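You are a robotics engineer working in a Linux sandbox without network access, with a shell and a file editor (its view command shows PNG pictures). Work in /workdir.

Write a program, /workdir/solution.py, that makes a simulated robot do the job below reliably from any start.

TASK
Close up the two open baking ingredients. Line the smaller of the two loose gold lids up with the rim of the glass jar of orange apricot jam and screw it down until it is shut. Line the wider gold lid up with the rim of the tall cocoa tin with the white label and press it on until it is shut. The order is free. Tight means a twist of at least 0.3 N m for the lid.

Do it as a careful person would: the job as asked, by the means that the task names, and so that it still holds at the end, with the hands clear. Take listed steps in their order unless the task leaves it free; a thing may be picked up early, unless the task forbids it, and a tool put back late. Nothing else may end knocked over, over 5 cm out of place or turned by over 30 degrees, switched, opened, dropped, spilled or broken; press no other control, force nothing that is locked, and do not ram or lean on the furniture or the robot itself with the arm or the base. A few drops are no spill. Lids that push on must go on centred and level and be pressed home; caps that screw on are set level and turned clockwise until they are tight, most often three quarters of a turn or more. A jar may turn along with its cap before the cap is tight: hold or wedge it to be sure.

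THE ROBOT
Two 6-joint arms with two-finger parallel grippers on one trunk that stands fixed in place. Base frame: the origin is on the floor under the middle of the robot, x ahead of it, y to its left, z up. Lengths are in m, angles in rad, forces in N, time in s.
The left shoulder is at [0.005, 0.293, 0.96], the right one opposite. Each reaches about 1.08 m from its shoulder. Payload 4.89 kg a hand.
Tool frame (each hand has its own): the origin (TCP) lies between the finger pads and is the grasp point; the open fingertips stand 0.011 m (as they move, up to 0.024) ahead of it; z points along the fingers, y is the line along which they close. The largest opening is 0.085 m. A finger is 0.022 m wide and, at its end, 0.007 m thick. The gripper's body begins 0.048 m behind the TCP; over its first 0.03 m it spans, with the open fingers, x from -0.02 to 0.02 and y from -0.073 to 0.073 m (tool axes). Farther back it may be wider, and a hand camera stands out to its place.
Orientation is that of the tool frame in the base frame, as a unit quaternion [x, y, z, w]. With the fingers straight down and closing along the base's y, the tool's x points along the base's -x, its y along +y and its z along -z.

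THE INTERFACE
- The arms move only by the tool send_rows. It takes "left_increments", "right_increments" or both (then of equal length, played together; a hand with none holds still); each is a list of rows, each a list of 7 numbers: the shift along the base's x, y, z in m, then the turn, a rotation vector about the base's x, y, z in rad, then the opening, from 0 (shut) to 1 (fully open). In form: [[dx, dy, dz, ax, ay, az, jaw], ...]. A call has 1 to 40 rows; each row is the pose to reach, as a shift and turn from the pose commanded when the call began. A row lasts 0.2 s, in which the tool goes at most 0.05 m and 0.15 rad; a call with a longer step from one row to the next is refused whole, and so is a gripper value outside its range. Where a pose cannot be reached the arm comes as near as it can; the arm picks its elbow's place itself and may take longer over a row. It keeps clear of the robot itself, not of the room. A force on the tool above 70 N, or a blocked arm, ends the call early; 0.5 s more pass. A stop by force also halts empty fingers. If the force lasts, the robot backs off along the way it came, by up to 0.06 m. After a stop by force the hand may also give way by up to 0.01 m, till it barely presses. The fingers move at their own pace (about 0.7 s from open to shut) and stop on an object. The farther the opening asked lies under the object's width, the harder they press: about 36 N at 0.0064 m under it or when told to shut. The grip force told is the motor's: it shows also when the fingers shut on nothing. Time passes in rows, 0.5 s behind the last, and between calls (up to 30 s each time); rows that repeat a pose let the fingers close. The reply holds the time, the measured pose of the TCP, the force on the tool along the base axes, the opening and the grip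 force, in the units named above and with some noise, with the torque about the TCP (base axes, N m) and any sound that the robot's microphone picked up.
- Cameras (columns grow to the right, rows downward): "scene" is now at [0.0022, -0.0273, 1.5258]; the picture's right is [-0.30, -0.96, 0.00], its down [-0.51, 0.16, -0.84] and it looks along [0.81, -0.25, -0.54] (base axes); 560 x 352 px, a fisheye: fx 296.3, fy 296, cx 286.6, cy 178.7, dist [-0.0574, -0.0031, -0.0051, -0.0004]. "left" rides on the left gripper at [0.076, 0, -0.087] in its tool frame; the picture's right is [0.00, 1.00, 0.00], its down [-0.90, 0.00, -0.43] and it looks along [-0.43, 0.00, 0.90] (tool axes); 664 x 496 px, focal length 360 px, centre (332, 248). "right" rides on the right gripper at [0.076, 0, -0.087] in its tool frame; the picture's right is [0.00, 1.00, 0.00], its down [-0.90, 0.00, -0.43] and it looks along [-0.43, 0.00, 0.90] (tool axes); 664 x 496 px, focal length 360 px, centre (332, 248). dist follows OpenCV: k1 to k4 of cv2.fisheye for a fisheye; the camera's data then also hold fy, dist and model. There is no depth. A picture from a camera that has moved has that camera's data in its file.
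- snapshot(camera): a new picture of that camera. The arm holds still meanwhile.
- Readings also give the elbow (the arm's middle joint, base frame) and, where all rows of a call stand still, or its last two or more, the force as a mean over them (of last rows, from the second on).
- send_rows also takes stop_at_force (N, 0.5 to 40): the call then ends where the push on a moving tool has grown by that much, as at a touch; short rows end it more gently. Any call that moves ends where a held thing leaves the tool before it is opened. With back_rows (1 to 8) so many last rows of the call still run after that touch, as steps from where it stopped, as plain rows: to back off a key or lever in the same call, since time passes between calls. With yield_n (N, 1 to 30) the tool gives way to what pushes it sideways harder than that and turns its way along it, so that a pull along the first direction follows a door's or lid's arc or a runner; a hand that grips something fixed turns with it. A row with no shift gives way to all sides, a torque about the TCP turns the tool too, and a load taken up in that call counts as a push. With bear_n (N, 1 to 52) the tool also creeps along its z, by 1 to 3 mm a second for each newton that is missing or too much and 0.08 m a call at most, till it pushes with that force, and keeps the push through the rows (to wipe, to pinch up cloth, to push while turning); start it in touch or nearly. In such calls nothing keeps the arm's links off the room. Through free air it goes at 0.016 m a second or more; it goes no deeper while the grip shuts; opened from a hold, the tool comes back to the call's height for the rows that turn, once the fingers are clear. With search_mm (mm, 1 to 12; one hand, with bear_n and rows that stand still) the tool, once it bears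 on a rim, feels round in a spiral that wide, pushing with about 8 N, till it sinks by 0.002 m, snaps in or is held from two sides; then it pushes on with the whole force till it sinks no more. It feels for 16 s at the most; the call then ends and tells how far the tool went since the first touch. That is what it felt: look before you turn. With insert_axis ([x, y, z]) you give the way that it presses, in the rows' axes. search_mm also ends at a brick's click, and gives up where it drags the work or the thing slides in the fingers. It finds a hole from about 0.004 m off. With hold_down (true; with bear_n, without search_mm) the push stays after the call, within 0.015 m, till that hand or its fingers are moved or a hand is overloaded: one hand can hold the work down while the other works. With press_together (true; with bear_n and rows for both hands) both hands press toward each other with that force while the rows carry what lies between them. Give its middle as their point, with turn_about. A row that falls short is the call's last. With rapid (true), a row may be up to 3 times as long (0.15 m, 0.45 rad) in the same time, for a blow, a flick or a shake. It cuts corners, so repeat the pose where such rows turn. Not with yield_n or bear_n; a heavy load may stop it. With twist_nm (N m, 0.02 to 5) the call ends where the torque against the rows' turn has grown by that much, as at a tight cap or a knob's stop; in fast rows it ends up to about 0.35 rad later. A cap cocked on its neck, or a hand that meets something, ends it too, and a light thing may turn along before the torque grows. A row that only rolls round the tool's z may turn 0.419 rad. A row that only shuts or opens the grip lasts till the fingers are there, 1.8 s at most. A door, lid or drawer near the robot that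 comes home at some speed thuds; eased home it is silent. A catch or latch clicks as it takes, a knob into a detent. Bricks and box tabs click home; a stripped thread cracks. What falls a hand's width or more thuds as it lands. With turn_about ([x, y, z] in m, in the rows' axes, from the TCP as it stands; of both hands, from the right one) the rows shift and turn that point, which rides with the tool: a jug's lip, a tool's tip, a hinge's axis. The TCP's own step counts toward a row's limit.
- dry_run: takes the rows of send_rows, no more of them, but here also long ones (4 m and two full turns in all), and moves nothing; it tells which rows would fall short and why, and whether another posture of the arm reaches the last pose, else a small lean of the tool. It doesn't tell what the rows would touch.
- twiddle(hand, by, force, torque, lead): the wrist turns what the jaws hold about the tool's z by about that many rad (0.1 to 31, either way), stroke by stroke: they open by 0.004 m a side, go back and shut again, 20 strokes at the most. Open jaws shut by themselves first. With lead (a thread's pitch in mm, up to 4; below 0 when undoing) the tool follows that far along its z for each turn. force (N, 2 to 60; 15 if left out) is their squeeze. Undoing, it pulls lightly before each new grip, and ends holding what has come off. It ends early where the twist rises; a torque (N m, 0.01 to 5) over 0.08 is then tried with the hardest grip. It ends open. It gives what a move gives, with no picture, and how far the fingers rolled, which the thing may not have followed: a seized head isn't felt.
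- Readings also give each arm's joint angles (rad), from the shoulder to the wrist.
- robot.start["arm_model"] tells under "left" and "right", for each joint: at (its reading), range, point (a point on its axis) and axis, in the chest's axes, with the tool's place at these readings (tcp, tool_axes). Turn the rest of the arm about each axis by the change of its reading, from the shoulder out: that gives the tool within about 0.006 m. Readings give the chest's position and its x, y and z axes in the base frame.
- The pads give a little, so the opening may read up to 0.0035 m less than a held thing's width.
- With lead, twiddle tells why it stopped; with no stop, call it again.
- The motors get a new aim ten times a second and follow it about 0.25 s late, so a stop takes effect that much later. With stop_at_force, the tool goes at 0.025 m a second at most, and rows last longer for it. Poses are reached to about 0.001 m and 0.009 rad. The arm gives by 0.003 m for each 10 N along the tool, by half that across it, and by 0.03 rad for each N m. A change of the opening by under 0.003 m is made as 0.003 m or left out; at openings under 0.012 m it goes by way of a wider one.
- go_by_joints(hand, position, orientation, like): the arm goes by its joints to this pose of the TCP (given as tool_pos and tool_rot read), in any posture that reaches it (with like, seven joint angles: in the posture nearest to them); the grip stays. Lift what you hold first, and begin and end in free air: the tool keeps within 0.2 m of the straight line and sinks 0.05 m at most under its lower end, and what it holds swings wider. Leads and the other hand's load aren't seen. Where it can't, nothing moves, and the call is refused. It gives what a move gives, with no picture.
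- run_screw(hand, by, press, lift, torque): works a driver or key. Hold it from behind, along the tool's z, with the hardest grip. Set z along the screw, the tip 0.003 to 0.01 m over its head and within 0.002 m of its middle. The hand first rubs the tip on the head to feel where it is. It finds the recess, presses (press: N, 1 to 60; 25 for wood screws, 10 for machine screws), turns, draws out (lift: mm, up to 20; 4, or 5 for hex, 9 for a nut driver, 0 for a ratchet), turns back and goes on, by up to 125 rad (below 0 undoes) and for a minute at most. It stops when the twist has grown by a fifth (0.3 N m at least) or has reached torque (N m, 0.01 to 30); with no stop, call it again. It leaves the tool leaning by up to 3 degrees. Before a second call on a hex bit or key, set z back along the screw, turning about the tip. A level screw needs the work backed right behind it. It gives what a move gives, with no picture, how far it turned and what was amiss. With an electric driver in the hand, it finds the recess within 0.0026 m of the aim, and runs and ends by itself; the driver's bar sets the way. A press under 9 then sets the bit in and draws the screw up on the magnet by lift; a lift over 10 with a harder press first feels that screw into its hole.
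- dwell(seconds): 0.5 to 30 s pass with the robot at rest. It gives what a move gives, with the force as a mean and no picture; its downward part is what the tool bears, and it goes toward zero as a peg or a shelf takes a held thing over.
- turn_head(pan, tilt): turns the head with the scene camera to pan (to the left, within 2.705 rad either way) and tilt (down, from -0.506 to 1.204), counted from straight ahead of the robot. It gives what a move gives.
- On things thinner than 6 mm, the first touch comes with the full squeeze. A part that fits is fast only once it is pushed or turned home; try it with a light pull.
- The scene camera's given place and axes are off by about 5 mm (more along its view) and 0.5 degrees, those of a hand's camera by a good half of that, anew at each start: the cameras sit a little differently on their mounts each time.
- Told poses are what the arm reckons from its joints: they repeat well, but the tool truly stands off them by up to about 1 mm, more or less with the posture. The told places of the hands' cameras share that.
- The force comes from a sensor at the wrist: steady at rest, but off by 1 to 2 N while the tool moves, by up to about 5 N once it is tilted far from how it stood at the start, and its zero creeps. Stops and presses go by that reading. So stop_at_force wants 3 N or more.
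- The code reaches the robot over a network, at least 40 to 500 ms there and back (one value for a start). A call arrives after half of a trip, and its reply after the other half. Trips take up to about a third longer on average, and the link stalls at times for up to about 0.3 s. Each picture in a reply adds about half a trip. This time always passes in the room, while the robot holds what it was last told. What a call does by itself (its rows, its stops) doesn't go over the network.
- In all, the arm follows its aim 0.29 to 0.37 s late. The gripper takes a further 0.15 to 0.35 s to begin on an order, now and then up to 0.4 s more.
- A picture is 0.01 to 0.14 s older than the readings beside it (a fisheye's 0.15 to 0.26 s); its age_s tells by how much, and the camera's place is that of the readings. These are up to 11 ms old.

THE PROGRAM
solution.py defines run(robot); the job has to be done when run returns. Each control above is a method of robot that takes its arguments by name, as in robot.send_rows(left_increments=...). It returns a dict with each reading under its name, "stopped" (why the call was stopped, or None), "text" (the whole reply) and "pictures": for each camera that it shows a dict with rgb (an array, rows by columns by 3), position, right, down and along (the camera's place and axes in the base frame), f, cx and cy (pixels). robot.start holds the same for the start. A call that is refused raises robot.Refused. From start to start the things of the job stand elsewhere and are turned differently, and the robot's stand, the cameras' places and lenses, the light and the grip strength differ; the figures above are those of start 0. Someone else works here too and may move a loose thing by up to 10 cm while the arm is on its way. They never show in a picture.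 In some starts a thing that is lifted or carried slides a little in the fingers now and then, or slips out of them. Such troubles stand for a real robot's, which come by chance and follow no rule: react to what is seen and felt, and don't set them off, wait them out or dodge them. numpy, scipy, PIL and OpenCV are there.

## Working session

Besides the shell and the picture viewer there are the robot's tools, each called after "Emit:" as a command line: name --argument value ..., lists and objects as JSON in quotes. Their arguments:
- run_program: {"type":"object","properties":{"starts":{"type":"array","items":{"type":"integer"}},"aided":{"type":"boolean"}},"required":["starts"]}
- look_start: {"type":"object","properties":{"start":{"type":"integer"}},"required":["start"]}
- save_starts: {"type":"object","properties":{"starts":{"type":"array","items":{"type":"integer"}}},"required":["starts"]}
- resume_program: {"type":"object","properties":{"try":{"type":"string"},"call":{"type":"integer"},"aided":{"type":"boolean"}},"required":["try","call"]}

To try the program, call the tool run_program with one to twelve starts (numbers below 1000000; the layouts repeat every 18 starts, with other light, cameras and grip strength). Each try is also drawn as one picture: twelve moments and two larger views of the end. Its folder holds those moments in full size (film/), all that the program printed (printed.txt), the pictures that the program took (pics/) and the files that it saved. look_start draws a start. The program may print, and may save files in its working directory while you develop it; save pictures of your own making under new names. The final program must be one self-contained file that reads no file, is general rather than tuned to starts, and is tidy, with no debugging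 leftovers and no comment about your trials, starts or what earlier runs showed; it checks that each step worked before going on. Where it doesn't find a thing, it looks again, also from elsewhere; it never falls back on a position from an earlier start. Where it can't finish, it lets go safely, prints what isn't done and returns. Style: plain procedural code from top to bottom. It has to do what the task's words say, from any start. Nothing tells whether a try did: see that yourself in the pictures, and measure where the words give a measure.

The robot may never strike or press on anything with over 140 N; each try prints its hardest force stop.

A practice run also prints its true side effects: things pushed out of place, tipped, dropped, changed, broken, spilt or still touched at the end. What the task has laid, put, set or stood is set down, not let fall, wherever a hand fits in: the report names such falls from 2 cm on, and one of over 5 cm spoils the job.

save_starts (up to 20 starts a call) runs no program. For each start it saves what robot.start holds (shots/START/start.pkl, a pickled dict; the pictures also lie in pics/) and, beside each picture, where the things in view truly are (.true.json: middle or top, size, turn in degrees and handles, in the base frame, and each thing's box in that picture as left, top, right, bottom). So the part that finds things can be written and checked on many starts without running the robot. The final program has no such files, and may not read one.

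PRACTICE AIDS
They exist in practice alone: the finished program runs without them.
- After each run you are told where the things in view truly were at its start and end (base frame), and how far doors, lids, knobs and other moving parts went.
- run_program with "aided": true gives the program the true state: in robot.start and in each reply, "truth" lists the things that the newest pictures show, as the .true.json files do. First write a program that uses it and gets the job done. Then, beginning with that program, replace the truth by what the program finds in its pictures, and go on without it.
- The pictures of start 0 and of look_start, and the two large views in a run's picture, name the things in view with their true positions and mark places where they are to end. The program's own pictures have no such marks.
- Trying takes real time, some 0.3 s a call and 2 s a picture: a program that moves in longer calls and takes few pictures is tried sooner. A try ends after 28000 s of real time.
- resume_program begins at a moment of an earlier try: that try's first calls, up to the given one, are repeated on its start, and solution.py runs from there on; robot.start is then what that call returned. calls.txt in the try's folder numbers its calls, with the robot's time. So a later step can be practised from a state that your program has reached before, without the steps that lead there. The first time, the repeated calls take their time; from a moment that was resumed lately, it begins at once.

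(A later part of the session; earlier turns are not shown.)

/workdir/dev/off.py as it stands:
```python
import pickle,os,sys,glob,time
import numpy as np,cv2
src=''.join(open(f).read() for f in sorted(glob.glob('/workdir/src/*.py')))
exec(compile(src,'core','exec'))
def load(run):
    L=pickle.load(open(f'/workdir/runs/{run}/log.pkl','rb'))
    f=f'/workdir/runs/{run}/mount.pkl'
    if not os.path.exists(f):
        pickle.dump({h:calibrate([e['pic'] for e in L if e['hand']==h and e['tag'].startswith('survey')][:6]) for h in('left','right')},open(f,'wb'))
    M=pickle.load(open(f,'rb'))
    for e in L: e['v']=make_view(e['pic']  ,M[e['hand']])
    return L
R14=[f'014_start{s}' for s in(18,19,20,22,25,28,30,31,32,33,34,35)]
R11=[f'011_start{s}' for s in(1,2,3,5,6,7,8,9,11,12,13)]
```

```bash
cd /workdir; ls; ls src dev; wc -l src/*; cat src/a_head.py src/b_move.py
```

```text
dev
m.png
m2.png
pics
runs
scene_m0.png
scene_m1.png
shots
solution.py
src
start0
tab.py
dev:
aided1.py
aided2.py
build.sh
cal.py
collect.py
e_fit_old.py
feat.pkl
final_v1.py
forces.sh
lg.sh
lib0.py
lib1.py
m.png
mos.py
mount1.pkl
mount11.pkl
mount13.pkl
mount2.pkl
mount3.pkl
mount6.pkl
mount7.pkl
mount8.pkl
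mount9.pkl
off.py
sheet_scene.png
show.py
t1.py
t10.py
t11.py
t12.py
t13.py
t14.py
t15.py
t16.py
t17.py
t18.py
t19.py
t2.py
t20.py
t21.py
t22.py
t23.pkl
t23.py
t24.py
t25.py
t26.py
t27.py
t3.py
t4.py
t5.py
t6.py
t7.py
t8.py
t9.py
v51.png
wrap.py
x1.py
x2.py
x_scan.py
x_slide.py

src:
a_head.py
b_move.py
c_cam.py
d_find.py
e_fit.py
f_carry.py
g_close.py
   40 src/a_head.py
  178 src/b_move.py
   90 src/c_cam.py
   91 src/d_find.py
   99 src/e_fit.py
  239 src/f_carry.py
  261 src/g_close.py
  998 total
"""Press the wide lid onto the cocoa tin, then screw the small lid onto the jam jar."""
import itertools
from types import SimpleNamespace

import cv2
import numpy as np
from scipy.optimize import least_squares
from scipy.spatial.transform import Rotation

ATTEMPTS = 12       # for each lid
UP = np.array([0.0, 0.0, 1.0])
COUNTER = 0.9       # height of the worktop
TRAVEL = 1.08       # TCP height at which a hand and its lid clear all that stands on the worktop
RADIUS = {"tin": 0.042, "jar": 0.036, "wide": 0.043, "small": 0.031}
HEIGHT = {"tin": 0.126, "jar": 0.103, "wide": 0.018, "small": 0.014}
SEAT = {"wide": 0.005, "small": 0.007}          # a lid's top above the rim when it is loosely on
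SHUT = {"wide": 0.003, "small": 0.004}          # and when it is shut
SEAT_SLACK = {"wide": 0.006, "small": 0.003}
VESSEL = {"wide": "tin", "small": "jar"}
TITLE = {"tin": "the cocoa tin", "jar": "the jam jar", "wide": "the wide lid", "small": "the small lid"}

SIDE = {"left": 1, "right": -1}
OTHER = {"left": "right", "right": "left"}
SHOULDER = {hand: np.array([0.06, 0.42 * side, 0.96]) for hand, side in SIDE.items()}
PARK = {"left": np.array([0.42, 0.40, 1.2]), "right": np.array([0.42, -0.62, 1.2])}
REST = {"left": np.array([0.58, 0.12, 1.25]), "right": np.array([0.58, -0.28, 1.25])}
SPARE_REACH = 0.012
WRIST_RANGE = 2.7
CAMERA = np.array([0.076, 0.0, -0.087])
HULL = np.array(
    [(x, y, z) for x in (-0.011, 0.011) for y in (-0.052, 0.052) for z in (0.012, -0.012)]
    + [(x, y, z) for x in (-0.02, 0, 0.02) for y in (-0.075, -0.04, 0.04, 0.075) for z in (-0.025, -0.05, -0.08)]
    + [(0.042 * np.cos(a), 0.042 * np.sin(a), z) for a in np.arange(12) * np.pi / 6 for z in (-0.07, -0.12, -0.17)]
    + [(x, y, z) for x in (-0.058, 0.06, 0.08, 0.108) for y in (-0.02, 0, 0.02) for z in (-0.07, -0.11)])


class Setback(Exception):
    """A step did not work out; the things have to be looked at anew."""


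# ---------------------------------------------------------------- arm geometry

def heading(angle):
    return np.array([np.cos(angle), np.sin(angle), 0.0])


def at_height(point, z):
    return np.array([point[0], point[1], z])


def attitude(yaw, tilt=0.0):
    """Fingers down with the camera behind them as seen along yaw, then swung forward by tilt."""
    return Rotation.from_euler("ZY", [yaw, np.pi - tilt])


def arm_posture(hand, pos, rot):
    """Spare reach, heading of the arm's plane, and points along the wrist and forearm."""
    fingers = rot.apply(UP)
    wrist = pos - 0.242 * fingers - SHOULDER[hand]
    plane = np.arctan2(wrist[1], wrist[0]) + SIDE[hand] * np.arcsin(0.134 / max(np.hypot(*wrist[:2]), 0.14))
    ahead, across = heading(plane), heading(plane + np.pi / 2)
    link = np.cross(fingers, across)
    link /= np.linalg.norm(link)
    bend = wrist - 0.1 * link
    span = np.hypot(bend @ ahead, bend[2])
    rise = np.arctan2(bend[2], bend @ ahead) + np.arccos(min(1.0, (0.425**2 + span**2 - 0.392**2) / (0.85 * span)))
    corners = [wrist + 0.08 * fingers, wrist + 0.02 * link, bend - 0.02 * link,
               bend + SIDE[hand] * 0.145 * across, 0.425 * (np.cos(rise) * ahead + np.sin(rise) * UP)]
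    points = np.concatenate([np.linspace(a, b, 10) for a, b in zip(corners, corners[1:])])
    return 0.817 - span, plane, points + SHOULDER[hand]


def bearing(hand, pos):
    """The yaw that leaves the wrist in the middle of its range with the fingers down at pos."""
    return arm_posture(hand, pos, attitude(0.0))[1]


def reachable(hand, pos, yaw, tilt):
    spare, plane, _ = arm_posture(hand, pos, attitude(yaw, tilt))
    return spare >= SPARE_REACH and abs(yaw - plane) <= WRIST_RANGE


def clearance(job, hand, pos, rot, ignore):
    """Smallest gap from the hand and forearm to the known things, leaving out those named in ignore."""
    arm = arm_posture(hand, pos, rot)[2]
    points = np.concatenate([pos + rot.apply(HULL), arm])
    girth = np.r_[np.zeros(len(HULL)), np.full(len(arm), 0.05)]
    gap = 1.0
    for name, place in job.places.items():
        if name not in ignore:
            beside = np.hypot(*(points - place)[:, :2].T) - RADIUS[name]
            above = points[:, 2] - (COUNTER + HEIGHT[name] + 0.008)
            gap = min(gap, (np.maximum(beside, above) - girth).min())
    return gap


# ---------------------------------------------------------------- moving

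def reading(job, hand, name):
    return np.array(job.reply[f"{hand}_{name}"])


def tool_pose(job, hand):
    return reading(job, hand, "tool_pos"), Rotation.from_quat(reading(job, hand, "tool_rot"))


def tool_height(job, hand):
    return reading(job, hand, "tool_pos")[2]


def tool_angles(job, hand):
    """The yaw and tilt that the hand aims at, with the yaw counted within the wrist's range."""
    pos, rot = job.aim[hand]
    _, closing, fingers = rot.as_matrix().T
    plane = arm_posture(hand, pos, rot)[1]
    yaw = plane + (np.arctan2(-closing[0], closing[1]) - plane + np.pi) % (2 * np.pi) - np.pi
    return yaw, np.arctan2(fingers @ heading(yaw), -fingers[2])


def rows_for(job, hand, poses):
    pos, rot = job.aim[hand]
    return {f"{hand}_increments": [[*(p - pos).tolist(), *(r * rot.inv()).as_rotvec().tolist(), job.jaw[hand]]
                                   for p, r in poses]}


def update_aim(job, hand, pos, rot):
    """Keep track of the commanded pose: the arm scatters about it, and leaves it only when it is stopped."""
    true_pos, true_rot = tool_pose(job, hand)
    miss = true_pos - pos
    job.aim[hand] = (pos + miss * np.where(np.abs(miss) > 0.0012, 1.0, 0.25),
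                     true_rot if (true_rot * rot.inv()).magnitude() > 0.012 else rot)


def follow(job, hand, poses, **options):
    """Send the hand through poses and let it settle; gives why it was stopped, or None."""
    poses, stopped = poses + poses[-1:], None
    while poses and not stopped:
        turns = [(rot * job.aim[hand][1].inv()).magnitude() for _, rot in poses[:40]]
        count = next((k for k, turn in enumerate(turns) if turn > 2.9), len(turns))
        job.reply = job.robot.send_rows(**rows_for(job, hand, poses[:count]), **options)
        update_aim(job, hand, *poses[count - 1])
        poses, stopped = poses[count:], job.reply["stopped"]
    if stopped and job.held[hand] and "left the tool" in stopped:
        raise Setback(f"{TITLE[job.held[hand]]} slipped out of the fingers")
    return stopped


def go(job, hand, pos, yaw=None, tilt=None, step=0.035, swing=0.12, **options):
    """Move the TCP straight to pos, drawing in on the way where the reach would run out."""
    start = np.r_[job.aim[hand][0], tool_angles(job, hand)]
    end = np.r_[pos, start[3] if yaw is None else yaw, start[4] if tilt is None else tilt]
    count = int(max(np.linalg.norm((end - start)[:3]) / step, np.abs(end - start)[3:].sum() / swing)) + 1
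    poses = []
    for point in np.linspace(start, end, count + 1)[1:]:
        rot = attitude(*point[3:])
        spare, plane, _ = arm_posture(hand, point[:3], rot)
        poses.append((point[:3] - 1.2 * max(0.0, SPARE_REACH / 2 - spare) * heading(plane), rot))
    return follow(job, hand, poses, **options)


def go_level(job, hand, z, **options):
    """Move straight up or down to height z."""
    return go(job, hand, at_height(job.aim[hand][0], z), **options)


def settle_at(job, hand, pos, yaw=None, tilt=None, **options):
    """Move through free air and make sure of arriving."""
    for _ in range(3):
        stopped = go(job, hand, pos, yaw, tilt, **options)
        if stopped and "left the tool" not in stopped:
            raise Setback(f"the {hand} hand was stopped: {stopped}")
        if np.abs(tool_pose(job, hand)[0] - pos).max() < 0.0012:
            return
    raise Setback(f"the {hand} hand falls short of its aim")


def rise(job, hand):
    for _ in range(2):
        if tool_height(job, hand) < TRAVEL - 0.008:
            go_level(job, hand, TRAVEL, step=0.02)


def travel(job, hand, pos, yaw, tilt):
    """Go to a pose at or above travel height, rising first."""
    rise(job, hand)
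    settle_at(job, hand, pos, yaw, tilt)


def park(job, hand):
    if np.linalg.norm(tool_pose(job, hand)[0] - PARK[hand]) > 0.02:
        travel(job, hand, PARK[hand], 0.0, 0.0)


def set_jaw(job, hand, opening):
    """Open or shut the fingers; gives the width that they come to."""
    job.jaw[hand] = opening
    follow(job, hand, [job.aim[hand]] * 2)
    return float(reading(job, hand, "grip_width"))


def feel_down(job, hand, z, step=0.002, force=4):
    """Sink toward height z; tells whether something was touched on the way."""
    return bool(go_level(job, hand, z, step=step, stop_at_force=force))


def bear_down(job, hand, force, rows):
    """Push straight down with force for a while and ease off; gives the TCP's height and the moment under load."""
    follow(job, hand, [job.aim[hand]] * rows, bear_n=force, insert_axis=[0, 0, -1])
    loaded = tool_height(job, hand), reading(job, hand, "moment")
    ease_off(job, hand)
    return loaded


def ease_off(job, hand):
    """Take back the push that the arm's give has stored."""
    go_level(job, hand, tool_height(job, hand) + 0.00058 * max(0.0, reading(job, hand, "wrist_force")[2]))
```

```bash
cd /workdir; cat src/g_close.py
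```

```text
# ---------------------------------------------------------------- closing the tin

def lies_on_vessel(job, lid):
    return lid in job.places and job.places[lid][2] > job.places[VESSEL[lid]][2]


def choose_touch(job, top, ignore):
    for tilt, hand in itertools.product(TILTS, nearest_hands(top)):
        yaw = choose_yaw(job, hand, top + 0.024 * UP, tilt, ignore, tool_angles(job, hand)[0])
        if yaw is not None:
            return hand, yaw, tilt
    raise Setback("no hand reaches the lid")


def press_on(job, lid, force):
    """Press on the middle of the lid with the shut fingertips; gives the height at which they end."""
    hand, yaw, tilt = choose_touch(job, job.places[lid], at_work(lid, job.places[lid]))
    top = locate(job, hand, lid, yaw)
    tip = attitude(yaw, tilt).apply([0.011 * np.sign(tilt), 0, 0.024])
    job.jaw[hand] = 0.0
    travel(job, hand, at_height(top - tip, TRAVEL), yaw, tilt)
    settle_at(job, hand, top - tip + 0.016 * UP, yaw, tilt, stop_at_force=6)
    feel_down(job, hand, top[2] - tip[2] - 0.016)
    level = bear_down(job, hand, force, rows=10)[0] + tip[2]
    print(". !pressed", round(level, 4))
    rise(job, hand)
    set_jaw(job, hand, 1.0)
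    return level


def close_tin(job):
    if not lies_on_vessel(job, "wide"):
        hand, seat = put_on(job, "wide")
        bear_down(job, hand, 30, rows=8)
        let_go(job, hand, seat)
    proud = press_on(job, "wide", 40) - job.places["tin"][2]
    if abs(proud - SHUT["wide"]) > 0.003:
        raise Setback("the wide lid is not home")
    print(f"the cocoa tin is shut: its lid's top is {proud * 1000:.1f} mm above the rim")


# ---------------------------------------------------------------- closing the jar

HOLD_TILT = np.radians(60)
STROKE = 0.8        # the turning hand swings this far to either side of the holding hand
CAP_OPENING = 0.88
TIGHT = 0.35        # twist that has to be read, with a margin for the sensor's noise
JAR_WIDTH = (0.064, 0.076)
LEAST_TURN = 2.5    # a cap that binds sooner is cocked


def hold_path(jar, yaw):
    """Poses of the left hand on its way to a side grip of the jar: above, before it and around it."""
    grip = at_height(jar, COUNTER + 0.052) - 0.008 * attitude(yaw, HOLD_TILT).apply(UP)
    before = grip - 0.075 * heading(yaw)
    return [at_height(before, TRAVEL + 0.07), before, grip]


def hold_yaws(job, jar):
    """The yaws from which the left hand gets at the jar, the one with the most room first."""
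    merits = {}
    for yaw in np.radians(np.arange(-70, 31, 5)):
        path, rot = hold_path(jar, yaw), attitude(yaw, HOLD_TILT)
        if all(arm_posture("left", pos, rot)[0] >= SPARE_REACH for pos in path):
            gap = min(clearance(job, "left", pos, rot, ("jar", "small")) for pos in np.linspace(path[1], path[2], 4))
            if gap > 0.002:
                merits[yaw] = min(gap, 0.04) - 0.01 * abs(yaw + 0.4)
    return sorted(merits, key=merits.get, reverse=True)


def arms_fit(job, cap, yaw):
    """Whether the left hand can come in from yaw and the right one can then come back, look and turn the cap."""
    left = [job.aim["left"]] + [(pos, attitude(yaw, HOLD_TILT)) for pos in hold_path(cap, yaw)]
    right = [job.aim["right"], (at_height(cap, TRAVEL), attitude(yaw + STROKE))]
    right += [(grip_point("small", cap), attitude(yaw + swing)) for swing in (STROKE, 0.0, -STROKE)]
    rows = {**rows_for(job, "left", left + left[-1:] * len(right)),
            **rows_for(job, "right", [(PARK["right"], attitude(0.0))] * len(left) + right)}
    text = job.robot.dry_run(**rows)["text"]
    print(". fit", round(np.degrees(yaw)), text[:150])
    return "fall short" not in text


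def choose_slide(job, goal):
    """Yaw and tilt with which the right hand can slide the jar straight to goal, or None."""
    path = np.linspace(*(at_height(end, COUNTER + 0.072) for end in (job.places["jar"], goal)), 8)
    for tilt in TILTS:
        yaws = [yaw for yaw in bearing("right", goal) + np.linspace(-2.4, 2.4, 25)
                if all(reachable("right", at_height(pos, z), yaw, tilt) for pos in path[::7] for z in (pos[2], TRAVEL))]
        gaps = [min(clearance(job, "right", pos, attitude(yaw, tilt), ("jar", "small")) for pos in path) for yaw in yaws]
        if max(gaps, default=0) > 0.008:
            return yaws[np.argmax(gaps)], tilt
    return None


def slide_jar(job, goal):
    """Slide the jar over the worktop to goal, with the right hand around it from above."""
    plan = choose_slide(job, goal)
    if plan is None:
        raise Setback("there is no free way for the jar")
    start = at_height(locate(job, "right", "small", plan[0]), COUNTER + 0.072)
    job.jaw["right"] = 1.0
    travel(job, "right", at_height(start, TRAVEL), *plan)
    if feel_down(job, "right", start[2], step=0.004) or not JAR_WIDTH[0] < set_jaw(job, "right", 0.0) < JAR_WIDTH[1]:
        raise Setback("the right hand missed the jar")
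    ease_off(job, "right")
    if go(job, "right", at_height(goal, job.aim["right"][0][2]), step=0.004, stop_at_force=8):
        raise Setback("the jar met something")
    for name in ("jar", "small"):
        job.places[name] = at_height(goal, job.places[name][2])
    set_jaw(job, "right", 1.0)
    rise(job, "right")


def better_place(job):
    """The nearest other place, amid the things of the job, where both hands can work on the jar."""
    jar = job.places["jar"]
    known = np.array([*job.spots, *job.places.values()])
    xs, ys = (np.arange(known[:, k].min() - 0.04 * k, known[:, k].max() + 0.05, 0.02) for k in (0, 1))
    for goal in sorted((np.array([x, y, jar[2]]) for x in xs for y in ys), key=lambda goal: np.linalg.norm(goal - jar)):
        if (np.linalg.norm(goal - jar) > 0.025 and reachable("right", at_height(goal, TRAVEL), 0.0, 0.0)
                and sum(yaw < 0.1 for yaw in hold_yaws(job, goal)) >= 2 and choose_slide(job, goal)):
            return goal
    raise Setback("the left hand cannot get at the jar")


def choose_hold(job):
    """The yaw from which the left hand is to hold the jar, which is first slid aside if there is none."""
    for _ in range(3):
        cap = locate(job, "right", "small", 0.0)
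        job.places["jar"] = at_height(cap, job.places["jar"][2])
        for yaw in hold_yaws(job, cap):
            if arms_fit(job, cap, yaw):
                return yaw
        job.jar_home = job.places["jar"] if job.jar_home is None else job.jar_home
        slide_jar(job, better_place(job))
    raise Setback("the left hand cannot get at the jar")


def hold_jar(job, yaw):
    above, before, grip = hold_path(job.places["jar"], yaw)
    park(job, "right")
    job.jaw["left"] = 1.0
    travel(job, "left", above, yaw, HOLD_TILT)
    job.holding = yaw
    settle_at(job, "left", before, yaw, HOLD_TILT, stop_at_force=6)
    settle_at(job, "left", grip, yaw, HOLD_TILT, step=0.004, stop_at_force=5)
    if not JAR_WIDTH[0] < set_jaw(job, "left", 0.0) < JAR_WIDTH[1]:
        raise Setback("the left hand missed the jar")


def release_jar(job):
    """Open both hands and take them away from the jar."""
    set_jaw(job, "right", CAP_OPENING)
    park(job, "right")
    set_jaw(job, "left", 1.0)
    above, before, _ = hold_path(job.places["jar"], job.holding)
    if tool_height(job, "left") < before[2] + 0.01:
        go(job, "left", before, step=0.008)
    go(job, "left", above)
    job.holding = None
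    park(job, "left")


def grip_cap(job, cap, yaw):
    set_jaw(job, "right", CAP_OPENING)
    settle_at(job, "right", grip_point("small", cap), yaw, 0.0, stop_at_force=8)
    unloaded = reading(job, "right", "moment")[2]
    if not GRIP_WIDTH["small"][0] < set_jaw(job, "right", 0.0) < GRIP_WIDTH["small"][1]:
        raise Setback("the fingers missed the lid on the jar")
    return unloaded


def twist_cap(job, cap, yaw):
    """Turn the cap clockwise, stroke by stroke, until it resists; gives the greatest twist that it bore."""
    twist = 0.0
    for _ in range(6):
        unloaded = grip_cap(job, cap, yaw + STROKE)
        stopped = go(job, "right", job.aim["right"][0], yaw - STROKE, swing=0.06, bear_n=6, twist_nm=0.45)
        job.turned += yaw + STROKE - tool_angles(job, "right")[0]
        ease_off(job, "right")
        if stopped or reading(job, "right", "moment")[2] - unloaded > 0.25:
            for _ in range(8):
                go(job, "right", job.aim["right"][0], tool_angles(job, "right")[0] - 0.015)
                twist = max(twist, reading(job, "right", "moment")[2] - unloaded)
                if twist > 0.5:
                    break
            if twist > TIGHT:
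                break
    return twist


def close_jar(job):
    if not lies_on_vessel(job, "small"):
        let_go(job, *put_on(job, "small"))
        job.turned = 0.0
    job.jaw["right"] = CAP_OPENING
    yaw = choose_hold(job)
    print(". !hold", round(np.degrees(yaw)))
    lookout = job.aim["right"][0], *tool_angles(job, "right")
    hold_jar(job, yaw)
    travel(job, "right", *lookout)
    measure(job, take_view(job, "right"), "small")
    cap = at_height(job.places["small"], job.places["jar"][2] + SEAT["small"])
    travel(job, "right", at_height(cap, TRAVEL), yaw + STROKE, 0.0)
    twist = twist_cap(job, cap, yaw)
    release_jar(job)
    if twist <= TIGHT or job.turned < LEAST_TURN:
        raise Setback("the small lid does not screw down")
    if job.jar_home is not None:
        slide_jar(job, job.jar_home)
    print(f"the jam jar is shut: its lid turned {np.degrees(job.turned):.0f} degrees and bore {twist:.2f} N m")


# ---------------------------------------------------------------- the job

def get_clear(job):
    """After a setback: let go of what is not carried, lift the hands off the work and feel what they hold."""
    if job.holding is not None:
        release_jar(job)
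    for hand in SIDE:
        if not job.held[hand] and job.jaw[hand] < 0.5:
            set_jaw(job, hand, 1.0)
        lid, job.held[hand] = job.held[hand], None
        rise(job, hand)
        if lid and set_jaw(job, hand, 0.0) > GRIP_WIDTH[lid][0]:
            job.held[hand] = lid
        elif lid:
            set_jaw(job, hand, 1.0)
            job.reply = job.robot.dwell(seconds=10)


def attempt(job, step, *arguments):
    """Run a step; tells whether it went through."""
    try:
        step(job, *arguments)
    except (Setback, job.robot.Refused) as setback:
        print(f"setback: {setback}")
        return False
    return True


def empty_hands(job):
    for hand in SIDE:
        if job.held[hand]:
            lay_down(job, hand, free_spots(job, job.held[hand]))


def run(robot):
    job = SimpleNamespace(robot=robot, reply=robot.start, jaw=dict.fromkeys(SIDE, 1.0), held=dict.fromkeys(SIDE),
                          grip={}, mount={}, places={}, spots=[], holding=None, turned=0.0, jar_home=None)
    job.aim = {hand: tool_pose(job, hand) for hand in SIDE}
    for lid, close in (("wide", close_tin), ("small", close_jar)):
        for _ in range(ATTEMPTS):
            if attempt(job, survey, (lid, VESSEL[lid])) and attempt(job, close):
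                break
            attempt(job, get_clear)
        else:
            attempt(job, empty_hands)
            print(f"not done: {TITLE[VESSEL[lid]]} is not shut")
    for hand in SIDE:
        attempt(job, travel, hand, REST[hand], 0.0, 0.0)
```

```bash
cd /workdir; cat src/f_carry.py; cat dev/build.sh dev/x_slide.py dev/t27.py
```

```text
# ---------------------------------------------------------------- carrying a lid

GRIP_DEPTH = {"wide": 0.0040, "small": -0.0055}     # of the TCP below the lid's top
OPENING = {"wide": 1.0, "small": 0.9}
ENTRY = {"wide": 0.025, "small": 0.0}               # the fingers come down this far beyond the lid's middle
GRIP_WIDTH = {"wide": (0.081, 0.087), "small": (0.058, 0.064)}
TILTS = (0.0, -0.09, -0.18, -0.27, -0.36, -0.45)


def nearest_hands(point):
    return sorted(SIDE, key=lambda hand: np.linalg.norm(point - SHOULDER[hand]))


def choose_yaw(job, hand, pos, tilt, ignore, wish, entry=0.0, yaws=None):
    """A yaw for coming straight down to pos, or entry beyond it, clear of other things and facing from the light."""
    best, best_merit = None, -np.inf
    for yaw in yaws or bearing(hand, pos) + np.linspace(-WRIST_RANGE, WRIST_RANGE, 55):
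        ends = pos, pos + entry * heading(yaw)
        if all(reachable(hand, at_height(end, z), yaw, tilt) for end in ends for z in (pos[2], TRAVEL)):
            gap = min(clearance(job, hand, end, attitude(yaw, tilt), ignore) for end in ends)
            merit = min(gap, 0.035) - 0.005 * max(np.cos(yaw), -0.5) - 0.0005 * abs(yaw - wish)
            if gap > 0.004 and merit > best_merit:
                best, best_merit = yaw, merit
    return best


def look_down_on(job, hand, point, wish):
    """A view from straight above point, or as nearly as the arm allows, with a yaw near wish."""
    yaws = sorted(bearing(hand, point) + np.linspace(-WRIST_RANGE, WRIST_RANGE, 37), key=lambda yaw: abs(yaw - wish))
    for tilt, yaw in itertools.product((-0.07, -0.25, -0.45, -0.65), yaws):
        pos = point - attitude(yaw, tilt).apply(CAMERA + [-0.014, 0, 0.2])
        pos[2] = max(pos[2], TRAVEL)
        if reachable(hand, pos, yaw, tilt):
            park(job, OTHER[hand])
            travel(job, hand, pos, yaw, tilt)
            return take_view(job, hand)
    raise Setback(f"the {hand} hand cannot get above its work")


def measure(job, view, name):
    """Put the thing's place right by this view; tells whether it was already nearly so."""
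    guess = job.places[name]
    place = (fit_lying_lid if name in VESSEL else fit_mouth)(view, name, guess)
    if place is None:
        raise Setback(f"{TITLE[name]} is no longer where it was")
    job.places[name] = place
    return np.linalg.norm(place - guess) < 0.003


def locate(job, hand, name, wish):
    """The middle of the thing's top, measured from straight above."""
    for _ in range(3):
        if measure(job, look_down_on(job, hand, job.places[name], wish), name):
            return job.places[name]
    raise Setback(f"{TITLE[name]} does not keep its place")


def grip_point(lid, top, tilt=0.0):
    return top - (GRIP_DEPTH[lid] + 0.008 * tilt) * UP


def at_work(lid, top):
    """The things that the hand is meant to come close to when the lid's top is at top."""
    return (lid, VESSEL[lid]) if top[2] > COUNTER + HEIGHT[VESSEL[lid]] else (lid,)


def choose_carry(job, lid, start, goal):
    """Hand, yaw and tilt for taking the lid at start so that it can be set down at goal, or None."""
    for tilt, hand in itertools.product(TILTS, nearest_hands(goal)):
        yaws = [choose_yaw(job, hand, grip_point(lid, top), tilt, at_work(lid, top), 0.0, entry)
                for top, entry in ((start, ENTRY[lid]), (goal, 0.0))]
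        if None not in yaws:
            return hand, yaws[0], tilt
    return None


def grasp(job, lid, hand, yaw, tilt):
    """Slide the fingers level onto the lid, so that it cannot jam between them, and shut them; tells if it is centred."""
    settle_at(job, hand, job.places[lid] + 0.019 * UP, yaw, tilt, stop_at_force=6)
    if not measure(job, take_view(job, hand), lid):
        raise Setback(f"{TITLE[lid]} has been moved")
    grip = grip_point(lid, job.places[lid], tilt)
    settle_at(job, hand, at_height(grip + ENTRY[lid] * heading(yaw), COUNTER + HEIGHT[lid] + 0.019), yaw, tilt)
    if feel_down(job, hand, grip[2], force=5) or go(job, hand, grip, step=0.002, stop_at_force=5):
        raise Setback(f"the fingers do not get around {TITLE[lid]}")
    width = set_jaw(job, hand, 0.0)
    job.places[lid], _ = fit_lid(take_view(job, hand), lid, job.places[lid] - 0.006 * heading(yaw), LEVEL,
                                 (0.01, 0.003, 0), attitude(yaw))
    print(". !grasp", round(np.degrees(yaw) % 22.5), width, round((job.places[lid] - grip) @ heading(yaw) * 1e3, 1))
    return GRIP_WIDTH[lid][0] < width < GRIP_WIDTH[lid][1] and np.linalg.norm((job.places[lid] - grip)[:2]) < 0.004


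def pick_up(job, lid, hand, yaw, tilt):
    """Take the lid and lift it; where the fingers push it along, they try another side of its rim."""
    top = locate(job, hand, lid, yaw)
    job.jaw[hand] = OPENING[lid]
    travel(job, hand, at_height(top, TRAVEL), yaw, tilt)
    for turn in (0.2, 0.1, 0.2, 0.1, 0.2):
        if grasp(job, lid, hand, yaw, tilt):
            pos, rot = tool_pose(job, hand)
            job.held[hand], job.grip[hand] = lid, (rot.inv().apply(job.places.pop(lid) - pos), tilt)
            print(". !grip", (job.grip[hand][0] * 1e3).round(1), round(tilt, 2))
            return rise(job, hand)
        set_jaw(job, hand, OPENING[lid])
        go(job, hand, job.aim[hand][0] + ENTRY[lid] / 2 * heading(yaw), step=0.003)
        go_level(job, hand, top[2] + 0.019, step=0.005)
        yaw = choose_yaw(job, hand, grip_point(lid, job.places[lid]), tilt, (lid,), 0.0, ENTRY[lid], [yaw - turn, yaw + turn])
        if yaw is None:
            break
    raise Setback(f"the fingers miss {TITLE[lid]}")


def carry_yaw(job, hand, top, yaws=None):
    """A yaw with which the held lid can be lowered until its top is at top, or None."""
    offset, tilt = job.grip[hand]
    ignore = at_work(job.held[hand], top)
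    return choose_yaw(job, hand, top + offset[2] * UP, tilt, ignore, tool_angles(job, hand)[0], yaws=yaws)


def carry_pose(job, hand, top, yaw):
    """Position and tilt of the hand that put the held lid level with its top at top."""
    offset, tilt = job.grip[hand]
    return top - attitude(yaw, tilt).apply(offset), tilt


def let_go(job, hand, top):
    lid, job.held[hand] = job.held[hand], None
    job.places[lid] = top
    set_jaw(job, hand, OPENING[lid])
    go_level(job, hand, tool_height(job, hand) + 0.03, step=0.003)
    rise(job, hand)


def free_spots(job, lid):
    """Places for the lid's top where a lid has lain before and nothing else stands now."""
    return [at_height(spot, COUNTER + HEIGHT[lid]) for spot in job.spots
            if all(np.linalg.norm((spot - place)[:2]) > RADIUS[lid] + RADIUS[name] + 0.01
                   for name, place in job.places.items() if name != lid)]


def lay_down(job, hand, spots):
    """Set the held lid down on the worktop at the first of these spots that serves."""
    for spot in spots:
        yaw = carry_yaw(job, hand, spot)
        if yaw is not None:
            pos, tilt = carry_pose(job, hand, spot, yaw)
            park(job, OTHER[hand])
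            travel(job, hand, at_height(pos, TRAVEL), yaw, tilt)
            if not feel_down(job, hand, pos[2] + 0.03, step=0.02):
                feel_down(job, hand, pos[2] - 0.02)
                return let_go(job, hand, spot)
    raise Setback(f"there is no room to lay {TITLE[job.held[hand]]} down")


def fetch(job, lid, seat):
    """Get the lid into a hand that can take it to seat, by way of a spot between the arms if need be."""
    plan = choose_carry(job, lid, job.places[lid], seat)
    if plan is None:
        for spot in free_spots(job, lid):
            relay = choose_carry(job, lid, job.places[lid], spot)
            if relay and choose_carry(job, lid, spot, seat):
                pick_up(job, lid, *relay)
                lay_down(job, relay[0], [spot])
                plan = choose_carry(job, lid, spot, seat)
                break
        else:
            raise Setback(f"no hand can take {TITLE[lid]} to {TITLE[VESSEL[lid]]}")
    print(". plan", plan)
    pick_up(job, lid, *plan)


def new_grip(job, hand):
    lid = job.held[hand]
    lay_down(job, hand, free_spots(job, lid))
    raise Setback(f"{TITLE[lid]} needs a new grip")


def check_grip(job, hand):
    """Tell whether the held lid has slid; one that no longer sits well enough for its rim is laid down."""
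    slid, clear = track_held_lid(job, hand, take_view(job, hand))
    sideways, _, depth = job.grip[hand][0]
    if slid and (not clear or abs(sideways) > 0.008 or not -0.008 < depth + GRIP_DEPTH[job.held[hand]] < 0.004):
        new_grip(job, hand)
    return slid


def next_aim(catches):
    """The sideways shift that most likely lets the lid in, given where it caught on the rim and on which side."""
    shifts = 0.00025 * np.array(list(itertools.product(range(-16, 17), range(-16, 17), [0])))
    odds = (1 + (shifts**2).sum(axis=1) / 0.0015**2)**-2.5
    for shift, side in catches:
        apart = np.linalg.norm(shifts - shift, axis=1)
        odds *= np.clip(apart / 0.001, 0.25, 1) * np.exp(2 * (shifts - shift) @ side / (apart + 1e-4))
    return shifts[((np.linalg.norm(shifts - shifts[:, None], axis=2) < 0.00072) @ odds).argmax()]


def seat_lid(job, hand, seat, first_yaw):
    """Lower the held lid until its top is at seat; where it catches on the rim, lift, shift and turn it a little."""
    lid, catches = job.held[hand], []
    yaws = [yaw for yaw in first_yaw + np.array([0.0, 0.13, -0.13]) if carry_yaw(job, hand, seat, [yaw]) is not None]
    for yaw in (yaws * 15)[:15]:
        home, tilt = carry_pose(job, hand, seat, yaw)
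        hover = home + next_aim(catches) + (HEIGHT[lid] + 0.002) * UP
        if np.linalg.norm((hover - job.aim[hand][0])[:2]) > 0.008:
            travel(job, hand, at_height(hover, TRAVEL), yaw, tilt)
        settle_at(job, hand, hover, yaw, tilt, stop_at_force=6)
        unloaded = reading(job, hand, "moment")
        touched = feel_down(job, hand, home[2] - 0.008)
        height, moment = bear_down(job, hand, 7, rows=4) if touched else (None, None)
        if check_grip(job, hand):
            catches = []
        elif not touched:
            raise Setback(f"{TITLE[lid]} does not meet the rim")
        elif height < home[2] + SEAT_SLACK[lid]:
            print(". !seated", len(catches), round((height - home[2]) * 1e3, 1), (attitude(yaw, 0).inv().apply(tool_pose(job, hand)[0] - home)[:2] * 1e3).round(1))
            return
        else:
            side = np.cross(UP, moment - unloaded)
            catches.append((at_height(tool_pose(job, hand)[0] - home, 0), side / (np.linalg.norm(side) + 0.02)))
            print(". caught", round((height - home[2]) * 1e3, 1), (catches[-1][0] * 1e3).round(1), (side / 7 * 1e3).round(0))
        go_level(job, hand, hover[2], step=0.005)
    raise Setback(f"{TITLE[lid]} does not go onto the rim")


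def put_on(job, lid):
    """Fetch the lid and set it on its vessel; gives the hand, which still holds it, and the place of the lid's top."""
    vessel = VESSEL[lid]
    if lid not in job.held.values():
        fetch(job, lid, job.places[vessel] + SEAT[lid] * UP)
    hand = next(hand for hand in SIDE if job.held[hand] == lid)
    yaw = carry_yaw(job, hand, job.places[vessel] + SEAT[lid] * UP)
    if yaw is None:
        new_grip(job, hand)
    seat = locate(job, hand, vessel, yaw) + SEAT[lid] * UP
    check_grip(job, hand)
    seat_lid(job, hand, seat, yaw)
    return hand, seat


#!/bin/bash
# build.sh dev|final [extra files]
cd /workdir; m=$1; shift
if [ $m = dev ]; then cat src/*.py "$@" dev/wrap.py > solution.py; else cat src/*.py | grep -v 'print("\. ' > solution.py; fi
python -c "import ast;ast.parse(open('solution.py').read())"; wc -l solution.py


_hold_yaws = hold_yaws
FIRST = []
def hold_yaws(job, jar):
    FIRST.append(jar)
    return [] if np.linalg.norm((jar - FIRST[0])[:2]) < 0.06 else _hold_yaws(job, jar)
exec(open('/workdir/dev/off.py').read())
rng = np.random.default_rng(int(sys.argv[1])); bad = {}
N = int(sys.argv[2]); tight = []
for _ in range(N):
    off = 0.05 * rng.integers(-1, 2, 2)
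    while True:
        P = dict(wide=(0.68, 0.13), small=(0.67, -0.04), jar=(rng.uniform(.58, .81), rng.uniform(-.40, -.13)), tin=(rng.uniform(.58, .81), rng.uniform(-.22, .25)))
        if all(np.hypot(*np.subtract(P[a], P[b])) > (0.115 if a in HEIGHT and {a, b} == {'tin', 'jar'} else 0.10) for a, b in itertools.combinations(P, 2)): break
    places = {n: at_height(np.add(p, off), COUNTER + HEIGHT[n]) for n, p in P.items()}
    job = SimpleNamespace(places=places, aim={h: (PARK[h], attitude(0.0)) for h in SIDE}, spots=[places['wide'], places['small']])
    why = []
    for lid, ves in VESSEL.items():
        seat = places[ves] + SEAT[lid] * UP
        plan = choose_carry(job, lid, places[lid], seat)
        if plan is None:
            why.append(lid + ('-relay' if any(choose_carry(job, lid, places[lid], s) and choose_carry(job, lid, s, seat) for s in free_spots(job, lid)) else '-none'))
        elif plan[2] < -0.3: why.append(lid + '-steep')
        places[lid] = seat
    ys = [y for y in hold_yaws(job, places['small']) if y < 0.18]
    if not ys or not reachable('right', at_height(places['small'], TRAVEL), 0, 0):
        t = time.time()
        try: g = better_place(job); tight.append((round(float(np.linalg.norm(g - places['jar'])), 2), round(time.time() - t, 1)))
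        except Setback: why.append('hold')
    for w in why: bad.setdefault(w, []).append((places['jar'][:2].round(2).tolist(), places['tin'][:2].round(2).tolist()))
for w, v in bad.items(): print(w, len(v), 'of', N, v[:9])
print(tight)
```

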